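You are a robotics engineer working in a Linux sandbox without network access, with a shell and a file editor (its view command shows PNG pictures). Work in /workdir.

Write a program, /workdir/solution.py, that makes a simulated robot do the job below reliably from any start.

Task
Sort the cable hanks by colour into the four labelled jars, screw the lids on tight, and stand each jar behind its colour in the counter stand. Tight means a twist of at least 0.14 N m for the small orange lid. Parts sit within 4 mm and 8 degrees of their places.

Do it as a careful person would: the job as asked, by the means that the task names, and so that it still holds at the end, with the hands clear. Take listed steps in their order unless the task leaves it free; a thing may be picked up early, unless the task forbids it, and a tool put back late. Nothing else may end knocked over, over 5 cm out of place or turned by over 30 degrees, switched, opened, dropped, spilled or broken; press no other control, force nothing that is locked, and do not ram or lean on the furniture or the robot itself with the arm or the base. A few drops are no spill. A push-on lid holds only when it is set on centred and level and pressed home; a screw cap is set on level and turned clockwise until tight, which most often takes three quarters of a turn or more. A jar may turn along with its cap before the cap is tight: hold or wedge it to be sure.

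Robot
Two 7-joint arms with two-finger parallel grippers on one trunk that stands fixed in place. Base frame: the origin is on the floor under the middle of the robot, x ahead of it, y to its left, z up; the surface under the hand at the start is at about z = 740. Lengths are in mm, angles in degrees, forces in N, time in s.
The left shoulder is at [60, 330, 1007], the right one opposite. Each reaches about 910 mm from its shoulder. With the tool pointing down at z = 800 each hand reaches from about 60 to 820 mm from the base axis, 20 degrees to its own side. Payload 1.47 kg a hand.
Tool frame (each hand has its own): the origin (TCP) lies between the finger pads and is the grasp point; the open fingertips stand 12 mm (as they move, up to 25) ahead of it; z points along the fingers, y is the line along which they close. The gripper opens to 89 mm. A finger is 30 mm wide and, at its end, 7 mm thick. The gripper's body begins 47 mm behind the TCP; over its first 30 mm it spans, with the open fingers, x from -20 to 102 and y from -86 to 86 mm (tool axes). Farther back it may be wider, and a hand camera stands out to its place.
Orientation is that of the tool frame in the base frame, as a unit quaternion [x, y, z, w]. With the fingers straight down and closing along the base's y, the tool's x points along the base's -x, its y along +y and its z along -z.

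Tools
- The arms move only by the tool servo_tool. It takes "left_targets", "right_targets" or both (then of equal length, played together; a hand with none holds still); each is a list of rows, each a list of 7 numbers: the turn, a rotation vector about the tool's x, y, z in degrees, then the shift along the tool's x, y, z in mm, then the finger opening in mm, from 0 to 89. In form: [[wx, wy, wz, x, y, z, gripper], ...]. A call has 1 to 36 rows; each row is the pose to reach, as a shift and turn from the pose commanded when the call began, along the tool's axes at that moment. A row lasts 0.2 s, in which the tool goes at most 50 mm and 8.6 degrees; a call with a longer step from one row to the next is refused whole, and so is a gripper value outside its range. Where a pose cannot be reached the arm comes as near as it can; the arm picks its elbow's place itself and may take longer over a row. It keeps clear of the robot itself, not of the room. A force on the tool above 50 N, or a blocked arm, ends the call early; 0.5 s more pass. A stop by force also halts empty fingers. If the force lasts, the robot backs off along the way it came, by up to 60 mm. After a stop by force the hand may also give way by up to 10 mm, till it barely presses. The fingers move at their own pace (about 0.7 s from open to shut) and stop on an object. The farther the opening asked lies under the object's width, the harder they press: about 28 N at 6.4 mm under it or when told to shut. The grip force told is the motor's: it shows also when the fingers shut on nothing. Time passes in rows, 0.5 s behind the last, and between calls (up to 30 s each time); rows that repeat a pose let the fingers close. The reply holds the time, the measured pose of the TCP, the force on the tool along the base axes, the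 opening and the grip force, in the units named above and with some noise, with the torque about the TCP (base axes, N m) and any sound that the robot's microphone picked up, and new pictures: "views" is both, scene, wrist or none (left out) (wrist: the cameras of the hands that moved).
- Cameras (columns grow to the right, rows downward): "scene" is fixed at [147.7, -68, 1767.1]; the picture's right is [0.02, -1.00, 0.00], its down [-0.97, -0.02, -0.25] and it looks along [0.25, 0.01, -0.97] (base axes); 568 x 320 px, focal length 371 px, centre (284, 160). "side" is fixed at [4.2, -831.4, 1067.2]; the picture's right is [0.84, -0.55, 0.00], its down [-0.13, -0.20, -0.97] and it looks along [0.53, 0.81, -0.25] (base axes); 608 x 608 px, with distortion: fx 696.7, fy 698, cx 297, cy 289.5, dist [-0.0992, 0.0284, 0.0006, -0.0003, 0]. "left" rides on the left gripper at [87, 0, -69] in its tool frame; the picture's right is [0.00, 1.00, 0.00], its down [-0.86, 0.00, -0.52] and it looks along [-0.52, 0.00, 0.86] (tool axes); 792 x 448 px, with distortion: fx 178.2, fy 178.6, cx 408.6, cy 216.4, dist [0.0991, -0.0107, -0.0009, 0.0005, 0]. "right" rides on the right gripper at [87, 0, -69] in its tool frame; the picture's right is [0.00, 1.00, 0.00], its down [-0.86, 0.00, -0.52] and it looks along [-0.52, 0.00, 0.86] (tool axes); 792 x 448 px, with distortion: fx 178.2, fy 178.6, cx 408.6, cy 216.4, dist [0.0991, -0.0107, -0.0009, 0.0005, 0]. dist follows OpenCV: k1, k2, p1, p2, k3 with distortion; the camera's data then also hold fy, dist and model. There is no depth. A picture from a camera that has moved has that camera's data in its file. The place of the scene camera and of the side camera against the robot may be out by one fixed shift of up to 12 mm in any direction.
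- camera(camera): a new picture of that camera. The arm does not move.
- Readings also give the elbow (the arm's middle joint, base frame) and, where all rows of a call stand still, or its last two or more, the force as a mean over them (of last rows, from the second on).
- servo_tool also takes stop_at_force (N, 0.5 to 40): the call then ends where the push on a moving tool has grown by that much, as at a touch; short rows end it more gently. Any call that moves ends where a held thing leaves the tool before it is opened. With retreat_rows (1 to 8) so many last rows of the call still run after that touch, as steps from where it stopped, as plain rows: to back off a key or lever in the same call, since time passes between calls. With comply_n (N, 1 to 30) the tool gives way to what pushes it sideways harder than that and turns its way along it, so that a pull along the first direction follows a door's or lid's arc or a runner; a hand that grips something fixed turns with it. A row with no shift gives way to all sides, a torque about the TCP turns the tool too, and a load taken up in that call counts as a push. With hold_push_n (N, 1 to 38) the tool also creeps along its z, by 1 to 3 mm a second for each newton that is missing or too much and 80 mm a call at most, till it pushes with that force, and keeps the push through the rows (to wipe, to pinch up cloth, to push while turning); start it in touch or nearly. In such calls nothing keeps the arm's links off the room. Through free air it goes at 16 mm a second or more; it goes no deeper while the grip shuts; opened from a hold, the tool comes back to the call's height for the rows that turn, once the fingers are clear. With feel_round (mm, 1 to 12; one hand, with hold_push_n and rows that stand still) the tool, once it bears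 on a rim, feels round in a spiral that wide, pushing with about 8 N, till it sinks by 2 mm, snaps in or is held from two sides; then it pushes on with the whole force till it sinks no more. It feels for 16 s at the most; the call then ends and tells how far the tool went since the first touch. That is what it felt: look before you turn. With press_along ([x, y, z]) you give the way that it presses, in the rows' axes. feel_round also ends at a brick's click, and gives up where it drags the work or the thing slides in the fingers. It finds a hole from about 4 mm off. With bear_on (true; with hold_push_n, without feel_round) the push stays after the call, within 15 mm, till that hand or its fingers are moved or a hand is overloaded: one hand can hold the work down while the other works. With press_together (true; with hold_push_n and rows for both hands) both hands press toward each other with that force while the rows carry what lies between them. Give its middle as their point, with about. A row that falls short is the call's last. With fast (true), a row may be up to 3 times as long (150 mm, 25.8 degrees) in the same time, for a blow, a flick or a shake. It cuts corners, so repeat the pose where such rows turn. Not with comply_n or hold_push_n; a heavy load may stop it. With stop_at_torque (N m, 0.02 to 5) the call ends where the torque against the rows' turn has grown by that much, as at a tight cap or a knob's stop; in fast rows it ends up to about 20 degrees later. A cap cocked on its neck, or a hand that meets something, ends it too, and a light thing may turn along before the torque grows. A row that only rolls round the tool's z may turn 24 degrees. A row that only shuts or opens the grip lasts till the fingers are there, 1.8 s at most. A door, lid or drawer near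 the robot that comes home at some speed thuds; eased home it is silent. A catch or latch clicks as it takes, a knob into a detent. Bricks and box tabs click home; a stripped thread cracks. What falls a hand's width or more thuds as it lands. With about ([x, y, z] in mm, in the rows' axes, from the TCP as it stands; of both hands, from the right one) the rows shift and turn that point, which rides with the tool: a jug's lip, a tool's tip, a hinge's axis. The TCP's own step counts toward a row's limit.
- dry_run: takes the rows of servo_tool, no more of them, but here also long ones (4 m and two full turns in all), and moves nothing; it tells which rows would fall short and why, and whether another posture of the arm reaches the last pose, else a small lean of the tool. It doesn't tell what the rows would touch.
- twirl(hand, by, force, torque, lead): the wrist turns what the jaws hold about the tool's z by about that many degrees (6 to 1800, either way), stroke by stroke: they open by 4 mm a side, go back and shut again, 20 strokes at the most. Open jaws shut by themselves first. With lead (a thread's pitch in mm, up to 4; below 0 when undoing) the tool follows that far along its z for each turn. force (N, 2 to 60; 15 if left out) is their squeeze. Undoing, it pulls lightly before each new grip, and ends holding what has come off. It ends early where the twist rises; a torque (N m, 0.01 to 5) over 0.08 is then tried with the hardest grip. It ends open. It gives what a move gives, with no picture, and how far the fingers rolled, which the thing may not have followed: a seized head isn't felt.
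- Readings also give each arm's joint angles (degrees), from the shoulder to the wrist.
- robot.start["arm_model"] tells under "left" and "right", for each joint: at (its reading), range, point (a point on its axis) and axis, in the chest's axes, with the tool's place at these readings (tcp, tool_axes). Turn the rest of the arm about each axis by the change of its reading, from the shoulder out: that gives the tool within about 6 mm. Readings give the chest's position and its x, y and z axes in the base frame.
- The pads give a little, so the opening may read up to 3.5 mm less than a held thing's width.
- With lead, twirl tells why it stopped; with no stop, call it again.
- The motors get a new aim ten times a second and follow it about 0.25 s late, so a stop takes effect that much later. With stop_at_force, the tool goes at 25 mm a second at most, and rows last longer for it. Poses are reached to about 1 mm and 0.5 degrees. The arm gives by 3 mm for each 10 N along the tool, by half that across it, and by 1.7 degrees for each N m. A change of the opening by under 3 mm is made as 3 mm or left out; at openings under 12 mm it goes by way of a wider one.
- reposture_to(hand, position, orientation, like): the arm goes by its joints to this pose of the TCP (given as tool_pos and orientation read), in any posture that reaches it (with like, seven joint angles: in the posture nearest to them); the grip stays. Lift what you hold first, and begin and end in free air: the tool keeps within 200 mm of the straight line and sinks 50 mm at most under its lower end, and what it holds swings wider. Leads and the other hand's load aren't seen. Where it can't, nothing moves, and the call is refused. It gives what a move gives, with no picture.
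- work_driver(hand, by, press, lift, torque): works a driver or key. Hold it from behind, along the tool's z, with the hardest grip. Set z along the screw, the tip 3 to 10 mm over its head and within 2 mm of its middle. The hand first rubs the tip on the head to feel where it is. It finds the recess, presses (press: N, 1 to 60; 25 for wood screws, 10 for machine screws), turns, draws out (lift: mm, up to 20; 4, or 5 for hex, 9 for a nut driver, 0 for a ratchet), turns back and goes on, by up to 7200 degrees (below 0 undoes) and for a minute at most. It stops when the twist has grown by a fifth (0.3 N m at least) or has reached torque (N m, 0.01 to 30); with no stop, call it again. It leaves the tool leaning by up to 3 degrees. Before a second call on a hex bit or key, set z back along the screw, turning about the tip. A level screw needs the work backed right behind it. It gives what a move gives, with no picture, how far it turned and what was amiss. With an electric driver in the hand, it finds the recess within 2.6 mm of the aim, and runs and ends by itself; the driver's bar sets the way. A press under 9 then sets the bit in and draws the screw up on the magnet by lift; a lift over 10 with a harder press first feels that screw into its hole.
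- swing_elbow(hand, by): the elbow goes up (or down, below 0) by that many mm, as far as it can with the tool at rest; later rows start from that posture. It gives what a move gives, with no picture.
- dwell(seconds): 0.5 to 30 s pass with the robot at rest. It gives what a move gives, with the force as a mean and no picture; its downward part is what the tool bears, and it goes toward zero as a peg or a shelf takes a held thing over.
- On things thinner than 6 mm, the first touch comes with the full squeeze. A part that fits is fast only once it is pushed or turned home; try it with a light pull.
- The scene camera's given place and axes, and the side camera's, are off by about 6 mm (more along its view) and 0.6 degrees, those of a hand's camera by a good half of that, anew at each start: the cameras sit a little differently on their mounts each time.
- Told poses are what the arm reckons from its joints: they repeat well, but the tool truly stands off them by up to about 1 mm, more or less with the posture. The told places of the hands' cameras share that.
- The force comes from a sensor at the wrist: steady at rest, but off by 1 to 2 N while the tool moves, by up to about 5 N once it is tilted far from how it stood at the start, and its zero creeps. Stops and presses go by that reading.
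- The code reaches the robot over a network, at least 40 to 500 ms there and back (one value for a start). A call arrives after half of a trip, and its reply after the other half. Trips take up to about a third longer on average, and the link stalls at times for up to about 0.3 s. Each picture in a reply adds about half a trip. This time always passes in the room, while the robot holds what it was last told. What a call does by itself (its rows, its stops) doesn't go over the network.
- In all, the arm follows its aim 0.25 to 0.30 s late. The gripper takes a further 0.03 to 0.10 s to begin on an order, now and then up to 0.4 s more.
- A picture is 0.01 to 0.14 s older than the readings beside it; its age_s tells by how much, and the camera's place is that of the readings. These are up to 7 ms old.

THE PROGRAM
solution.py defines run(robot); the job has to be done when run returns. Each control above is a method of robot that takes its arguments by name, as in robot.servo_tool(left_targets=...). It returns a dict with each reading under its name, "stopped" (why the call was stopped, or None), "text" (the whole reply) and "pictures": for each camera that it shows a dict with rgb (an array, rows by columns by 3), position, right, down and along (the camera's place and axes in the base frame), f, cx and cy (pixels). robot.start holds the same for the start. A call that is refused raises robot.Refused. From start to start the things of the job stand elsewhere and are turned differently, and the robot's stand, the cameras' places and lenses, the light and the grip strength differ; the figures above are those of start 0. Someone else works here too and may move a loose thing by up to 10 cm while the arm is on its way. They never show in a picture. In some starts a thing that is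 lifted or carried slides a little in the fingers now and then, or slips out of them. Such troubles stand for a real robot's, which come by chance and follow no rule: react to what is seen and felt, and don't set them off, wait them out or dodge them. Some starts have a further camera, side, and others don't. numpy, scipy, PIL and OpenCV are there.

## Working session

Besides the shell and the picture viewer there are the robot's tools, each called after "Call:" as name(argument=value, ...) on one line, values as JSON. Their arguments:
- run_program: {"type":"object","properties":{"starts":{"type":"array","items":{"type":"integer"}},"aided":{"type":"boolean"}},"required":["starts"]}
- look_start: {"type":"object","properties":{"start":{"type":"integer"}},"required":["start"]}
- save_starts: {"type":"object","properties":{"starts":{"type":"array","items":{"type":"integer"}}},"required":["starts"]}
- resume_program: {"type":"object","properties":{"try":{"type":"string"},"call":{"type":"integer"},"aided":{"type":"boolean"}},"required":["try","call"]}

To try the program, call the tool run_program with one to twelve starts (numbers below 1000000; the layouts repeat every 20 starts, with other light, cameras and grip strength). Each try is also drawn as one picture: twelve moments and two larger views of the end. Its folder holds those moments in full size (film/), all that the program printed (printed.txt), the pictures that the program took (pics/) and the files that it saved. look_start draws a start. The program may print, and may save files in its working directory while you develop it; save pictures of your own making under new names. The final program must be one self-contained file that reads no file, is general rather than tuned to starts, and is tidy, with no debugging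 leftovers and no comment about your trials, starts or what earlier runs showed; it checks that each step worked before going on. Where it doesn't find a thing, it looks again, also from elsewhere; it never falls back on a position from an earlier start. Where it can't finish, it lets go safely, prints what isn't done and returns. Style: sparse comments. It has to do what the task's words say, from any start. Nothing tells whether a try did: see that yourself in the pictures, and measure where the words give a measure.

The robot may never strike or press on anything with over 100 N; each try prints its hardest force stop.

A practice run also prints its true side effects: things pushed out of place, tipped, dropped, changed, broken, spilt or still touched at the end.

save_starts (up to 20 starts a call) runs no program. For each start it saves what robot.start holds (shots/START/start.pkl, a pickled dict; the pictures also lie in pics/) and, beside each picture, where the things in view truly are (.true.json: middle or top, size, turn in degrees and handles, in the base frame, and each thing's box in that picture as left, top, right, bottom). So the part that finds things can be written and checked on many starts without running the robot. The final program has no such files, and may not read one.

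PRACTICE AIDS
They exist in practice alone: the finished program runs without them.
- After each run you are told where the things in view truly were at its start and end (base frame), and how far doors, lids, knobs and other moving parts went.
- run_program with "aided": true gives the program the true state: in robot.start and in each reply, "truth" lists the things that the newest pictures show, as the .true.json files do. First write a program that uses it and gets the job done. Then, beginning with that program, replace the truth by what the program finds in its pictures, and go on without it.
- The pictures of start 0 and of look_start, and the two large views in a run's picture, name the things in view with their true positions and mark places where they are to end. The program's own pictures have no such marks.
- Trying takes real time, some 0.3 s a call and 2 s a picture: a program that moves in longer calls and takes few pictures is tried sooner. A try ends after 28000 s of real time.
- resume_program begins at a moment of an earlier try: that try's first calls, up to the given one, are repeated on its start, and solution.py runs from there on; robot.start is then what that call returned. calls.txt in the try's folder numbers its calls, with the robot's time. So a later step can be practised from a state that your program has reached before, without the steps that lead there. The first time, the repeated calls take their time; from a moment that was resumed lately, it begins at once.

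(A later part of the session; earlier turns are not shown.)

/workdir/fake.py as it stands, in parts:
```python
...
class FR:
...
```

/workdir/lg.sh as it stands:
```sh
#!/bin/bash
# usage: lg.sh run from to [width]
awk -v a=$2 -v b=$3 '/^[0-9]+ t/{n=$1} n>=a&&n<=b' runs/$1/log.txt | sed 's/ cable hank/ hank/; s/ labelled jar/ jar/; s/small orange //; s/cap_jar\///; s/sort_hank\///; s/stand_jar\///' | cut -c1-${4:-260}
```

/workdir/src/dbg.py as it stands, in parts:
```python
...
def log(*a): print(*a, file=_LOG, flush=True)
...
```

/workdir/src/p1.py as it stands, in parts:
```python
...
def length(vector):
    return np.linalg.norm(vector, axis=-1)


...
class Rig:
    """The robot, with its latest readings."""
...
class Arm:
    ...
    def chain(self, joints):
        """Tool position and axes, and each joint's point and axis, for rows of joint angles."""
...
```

```bash
cd /workdir && cat > s11.py <<'E'
from fake import *
import re,glob
np.set_printoptions(precision=0,suppress=True,linewidth=200)
rig=Rig(FR(0)); L,R=rig.arms
print(rig.state['arm_model']['left']['range']); print(L.points)
def dense(arm,q):
    t,F,P,A=arm.chain(np.array([q])); P=P[0]
    pts=[P[0]-(0,0,150),P[0],P[1],P[2],P[3],P[4],P[5],P[6],t[0]-75*F[0][:,2],t[0]]
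    return np.array([a+(b-a)*s for a,b in zip(pts,pts[1:]) for s in (0,.25,.5,.75)]+[t[0]+F[0]@(90,0,-80)])
rows=[]
for f in sorted(glob.glob('runs/01[01]*/log.txt')):
    q={}
    for line in open(f):
        m=re.match(r'(\d+) t\S+ (\S+) ([lr]) (\[.*?\]) q \[(.*?)\](.*)',line)
        if not m: continue
        q[m[3]]=np.array(m[5].split(),float)
        if len(q)==2:
            a,b=dense(L,q['l']),dense(R,q['r']); D=length(a[:,None]-b)
            D[28:,28:]=999
            i,j=np.unravel_index(D.argmin(),D.shape)
            rows.append((D.min(),f[5:17],m[1],m[3],i/4,j/4,'MEET' if 'meet' in m[6] else '',m[4]))
seen=set()
for r in sorted(rows):
    key=(r[1],round(r[0]/4),r[6])
    if key in seen: continue
    seen.add(key)
    if len(seen)<14 or r[6]: print(round(r[0]),*r[1:])
E
python3 s11.py; grep -h -o "Rows\? [^']*meet[^']*" runs/011*/log.txt | sort | uniq -c | head -5; grep -l twirl exp*.py; sed -n 1,3p runs/011_start212/calls.txt; ./lg.sh 011_start212 145 174 170 | grep -v '>'
```

```text
[[-175.0, 175.0], [-116.0, 118.0], [-175.0, 175.0], [-3.0, 181.0], [-175.0, 175.0], [-95.0, 178.0], [-175.0, 175.0]]
[[  60.  330. 1007.]
 [  60.  330. 1007.]
 [  13.  369. 1294.]
 [  60.  346. 1304.]
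 [ 369.  190. 1250.]
 [ 369.  190. 1250.]
 [ 436.  154. 1153.]]
110 011_start207 168 r 6.75 9.0  [568.5 73.7 959.6 -25.6 81.1]
114 011_start200 186 r 6.75 8.75  [362.2 -246.4 1029.0 84.7 -2.1]
150 011_start212 211 r 9.0 6.75  [521.9 -12.4 895.5 74.5 0.2]
153 011_start207 150 l 6.75 9.0  [569.8 73.1 894.6 19.2 0.0]
155 011_start207 49 r 9.0 6.75  [560.5 84.8 1016.7 -30.1 55.1]
156 011_start212 152 r 9.0 6.75  [572.5 -110.2 895.0 -19.6 -0.3]
158 011_start212 327 l 6.75 9.0  [430.1 230.2 897.4 -44.1 0.3]
158 011_start207 152 l 6.75 9.0  [572.6 78.2 893.8 -70.2 0.4]
162 011_start212 324 l 6.75 9.0  [429.9 230.8 898.3 38.2 -0.0]
163 011_start201 161 l 5.0 4.25 MEET [358.6 -227.3 1019.1 15.6 54.3]
163 011_start201 164 r 5.0 4.25  [330.2 -524.4 1038.1 0.0 0.0]
163 011_start207 159 l 6.75 9.0  [572.4 75.4 897.0 -66.7 0.4]
163 011_start200 165 l 6.75 9.0  [472.1 129.9 897.9 17.2 -0.2]
172 011_start201 213 l 5.0 2.75 MEET [359.6 -219.4 1021.9 1.3 53.6]
179 011_start201 108 l 5.0 2.5 MEET [356.9 -229.7 1003.4 15.0 55.1]
181 011_start200 185 l 5.75 1.0 MEET [408.4 -163.3 985.8 23.9 79.9]
192 011_start201 188 l 5.0 2.75 MEET [358.2 -218.0 1019.7 1.2 53.4]
1 0.9 s servo_tool
2 4.5 s reposture_to
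3 5.5 s servo_tool
145 t260.8 set_lid/go r [572.5 -109.5 915.0 70.3 -0.1] q [-2 22 29 100 -12 61 -39] F [-0.1 -0.2 0.3] T [0.03 -0.01 0.01] w 58.3 
146 t263.2 set_lid/go r [572.8 -110.1 901.6 70.4 -0.1] q [-1 23 28 101 -12 59 -39] F [0.4 0.8 0.1] T [0.00 -0.06 0.01] w 58.3 
148 t264.7 screw/fingers r [572.6 -110.1 901.3 70.3 0.3] q [-2 22 28 102 -12 59 -39] F [-0.1 -0.2 0.4] T [0.01 -0.01 0.01] w 68.4 
149 t265.6 screw/go r [572.7 -110.5 897.8 70.5 -0.2] q [-1 23 28 102 -12 59 -39] F [-0.1 -0.2 0.2] T [0.02 -0.01 0.01] w 68.4 
150 t267.4 screw/fingers r [572.6 -110.4 898.0 70.3 -0.2] q [-1 23 28 102 -12 59 -39] F [-0.1 -0.3 0.6] T [0.03 -0.02 0.01] w 58.3 
151 t269.4 screw/twist r [572.9 -109.1 897.0 -19.5 -0.5] q [11 21 14 102 -6 58 47] F [-1.1 -0.1 3.6] T [0.36 -0.03 0.04] w 58.3 
152 t270.6 screw/fingers r [572.5 -110.2 895.0 -19.6 -0.3] q [11 22 14 102 -6 58 47] F [0.1 -0.2 0.5] T [0.01 0.03 0.00] w 69.1 
153 t273.8 screw/go r [573.0 -109.7 897.8 70.5 -0.1] q [0 22 26 102 -12 58 -39] F [0.0 -0.3 0.2] T [0.04 0.00 0.00] w 69.1 
154 t275.5 screw/fingers r [572.7 -109.9 898.0 70.5 -0.1] q [0 22 26 102 -12 58 -39] F [-0.1 -0.2 0.4] T [-0.02 0.02 0.01] w 58.3 
155 t277.5 screw/twist r [573.2 -109.7 897.0 -19.6 -0.1] q [12 21 13 102 -5 58 46] F [-1.3 -0.5 3.5] T [0.00 0.08 0.03] w 58.3 
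156 t278.7 screw/fingers r [573.2 -109.8 895.4 -19.6 0.0] q [12 21 12 102 -5 57 46] F [0.0 0.1 0.6] T [-0.04 0.01 0.00] w 69.1 
157 t281.9 screw/go r [572.6 -110.4 897.7 70.8 -0.0] q [1 22 25 102 -11 58 -40] F [0.1 -0.3 0.4] T [0.03 0.02 0.00] w 69.1 
158 t283.6 screw/fingers r [572.7 -110.3 897.9 70.7 0.1] q [1 22 25 102 -11 58 -40] F [0.1 -0.3 0.5] T [0.04 0.01 0.00] w 58.3 
159 t285.6 screw/twist r [572.8 -109.8 897.1 -19.6 -0.1] q [13 21 11 102 -5 58 46] F [-0.4 0.1 3.0] T [0.08 0.03 0.02] w 58.3 
160 t286.8 screw/fingers r [572.2 -110.7 894.8 -19.6 0.0] q [13 21 11 102 -5 57 46] F [0.0 -0.3 0.4] T [0.03 0.01 0.01] w 68.4 
161 t290.0 screw/go r [573.2 -109.8 898.0 70.6 0.1] q [2 22 24 102 -10 58 -40] F [0.1 0.0 0.5] T [0.00 0.02 0.01] w 68.4 
162 t291.7 screw/fingers r [573.2 -109.6 898.3 70.5 0.1] q [2 22 24 102 -10 58 -40] F [0.0 0.0 0.4] T [0.00 0.00 0.01] w 58.3 
163 t293.7 screw/twist r [573.3 -109.5 897.3 -19.8 -0.1] q [14 21 10 102 -4 58 46] F [-0.6 -0.7 2.2] T [-0.02 0.04 0.02] w 58.3 
164 t294.8 screw/fingers r [573.3 -109.4 896.3 -19.8 0.0] q [14 21 10 102 -4 58 46] F [0.0 0.0 0.4] T [-0.01 0.00 0.01] w 68.4 
165 t298.2 screw/go r [572.7 -110.1 897.4 70.5 0.1] q [3 22 23 102 -10 58 -41] F [0.1 -0.2 0.3] T [0.02 0.02 0.01] w 68.4 
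166 t299.9 screw/fingers r [572.8 -110.2 897.6 70.5 0.1] q [3 22 23 102 -10 58 -41] F [-0.1 -0.1 0.3] T [0.00 -0.04 0.00] w 58.3 
167 t301.9 screw/twist r [572.8 -109.9 896.8 -3.7 -0.1] q [13 21 12 102 -5 58 30] F [-0.7 0.3 1.1] T [0.02 0.01 -0.15] w 58.3 ['stopped in row 6 (right hand): the torque 
168 t303.1 screw/twist r [572.9 -109.8 896.8 -8.9 0.0] q [14 21 11 102 -5 58 35] F [0.1 -0.4 0.0] T [0.02 -0.02 0.21] w 58.3 
169 t304.3 screw/twist r [572.9 -109.7 896.7 -15.1 0.0] q [15 21 10 102 -4 58 41] F [0.4 -0.6 0.1] T [0.05 0.05 0.24] w 58.3 
170 t305.4 screw/twist r [572.9 -109.9 896.6 -20.5 0.0] q [15 21 9 102 -4 58 46] F [0.1 -0.6 0.2] T [0.02 -0.10 0.57] w 58.3 
171 t306.7 fingers r [572.9 -109.8 896.6 -21.6 0.0] q [16 21 9 102 -4 58 47] F [-0.1 0.1 0.5] T [-0.04 -0.02 0.00] w 75.6 
172 t310.0 rest/go r [330.3 -326.1 1037.0 0.3 0.0] q [6 -42 -4 141 -2 81 3] F [0.0 -0.1 0.5] T [0.00 0.02 0.00] w 75.6 
173 t311.2 fingers l [566.8 -112.1 814.8 25.2 79.8] q [87 67 -40 81 -54 58 130] F [1.1 -1.8 3.0] T [-0.11 0.49 0.32] w 80.4 
174 t314.8 go l [567.5 -113.2 988.5 25.1 15.1] q [56 40 -18 61 -3 75 69] F [0.5 -0.4 0.6] T [0.04 0.08 0.04] w 80.4 
```

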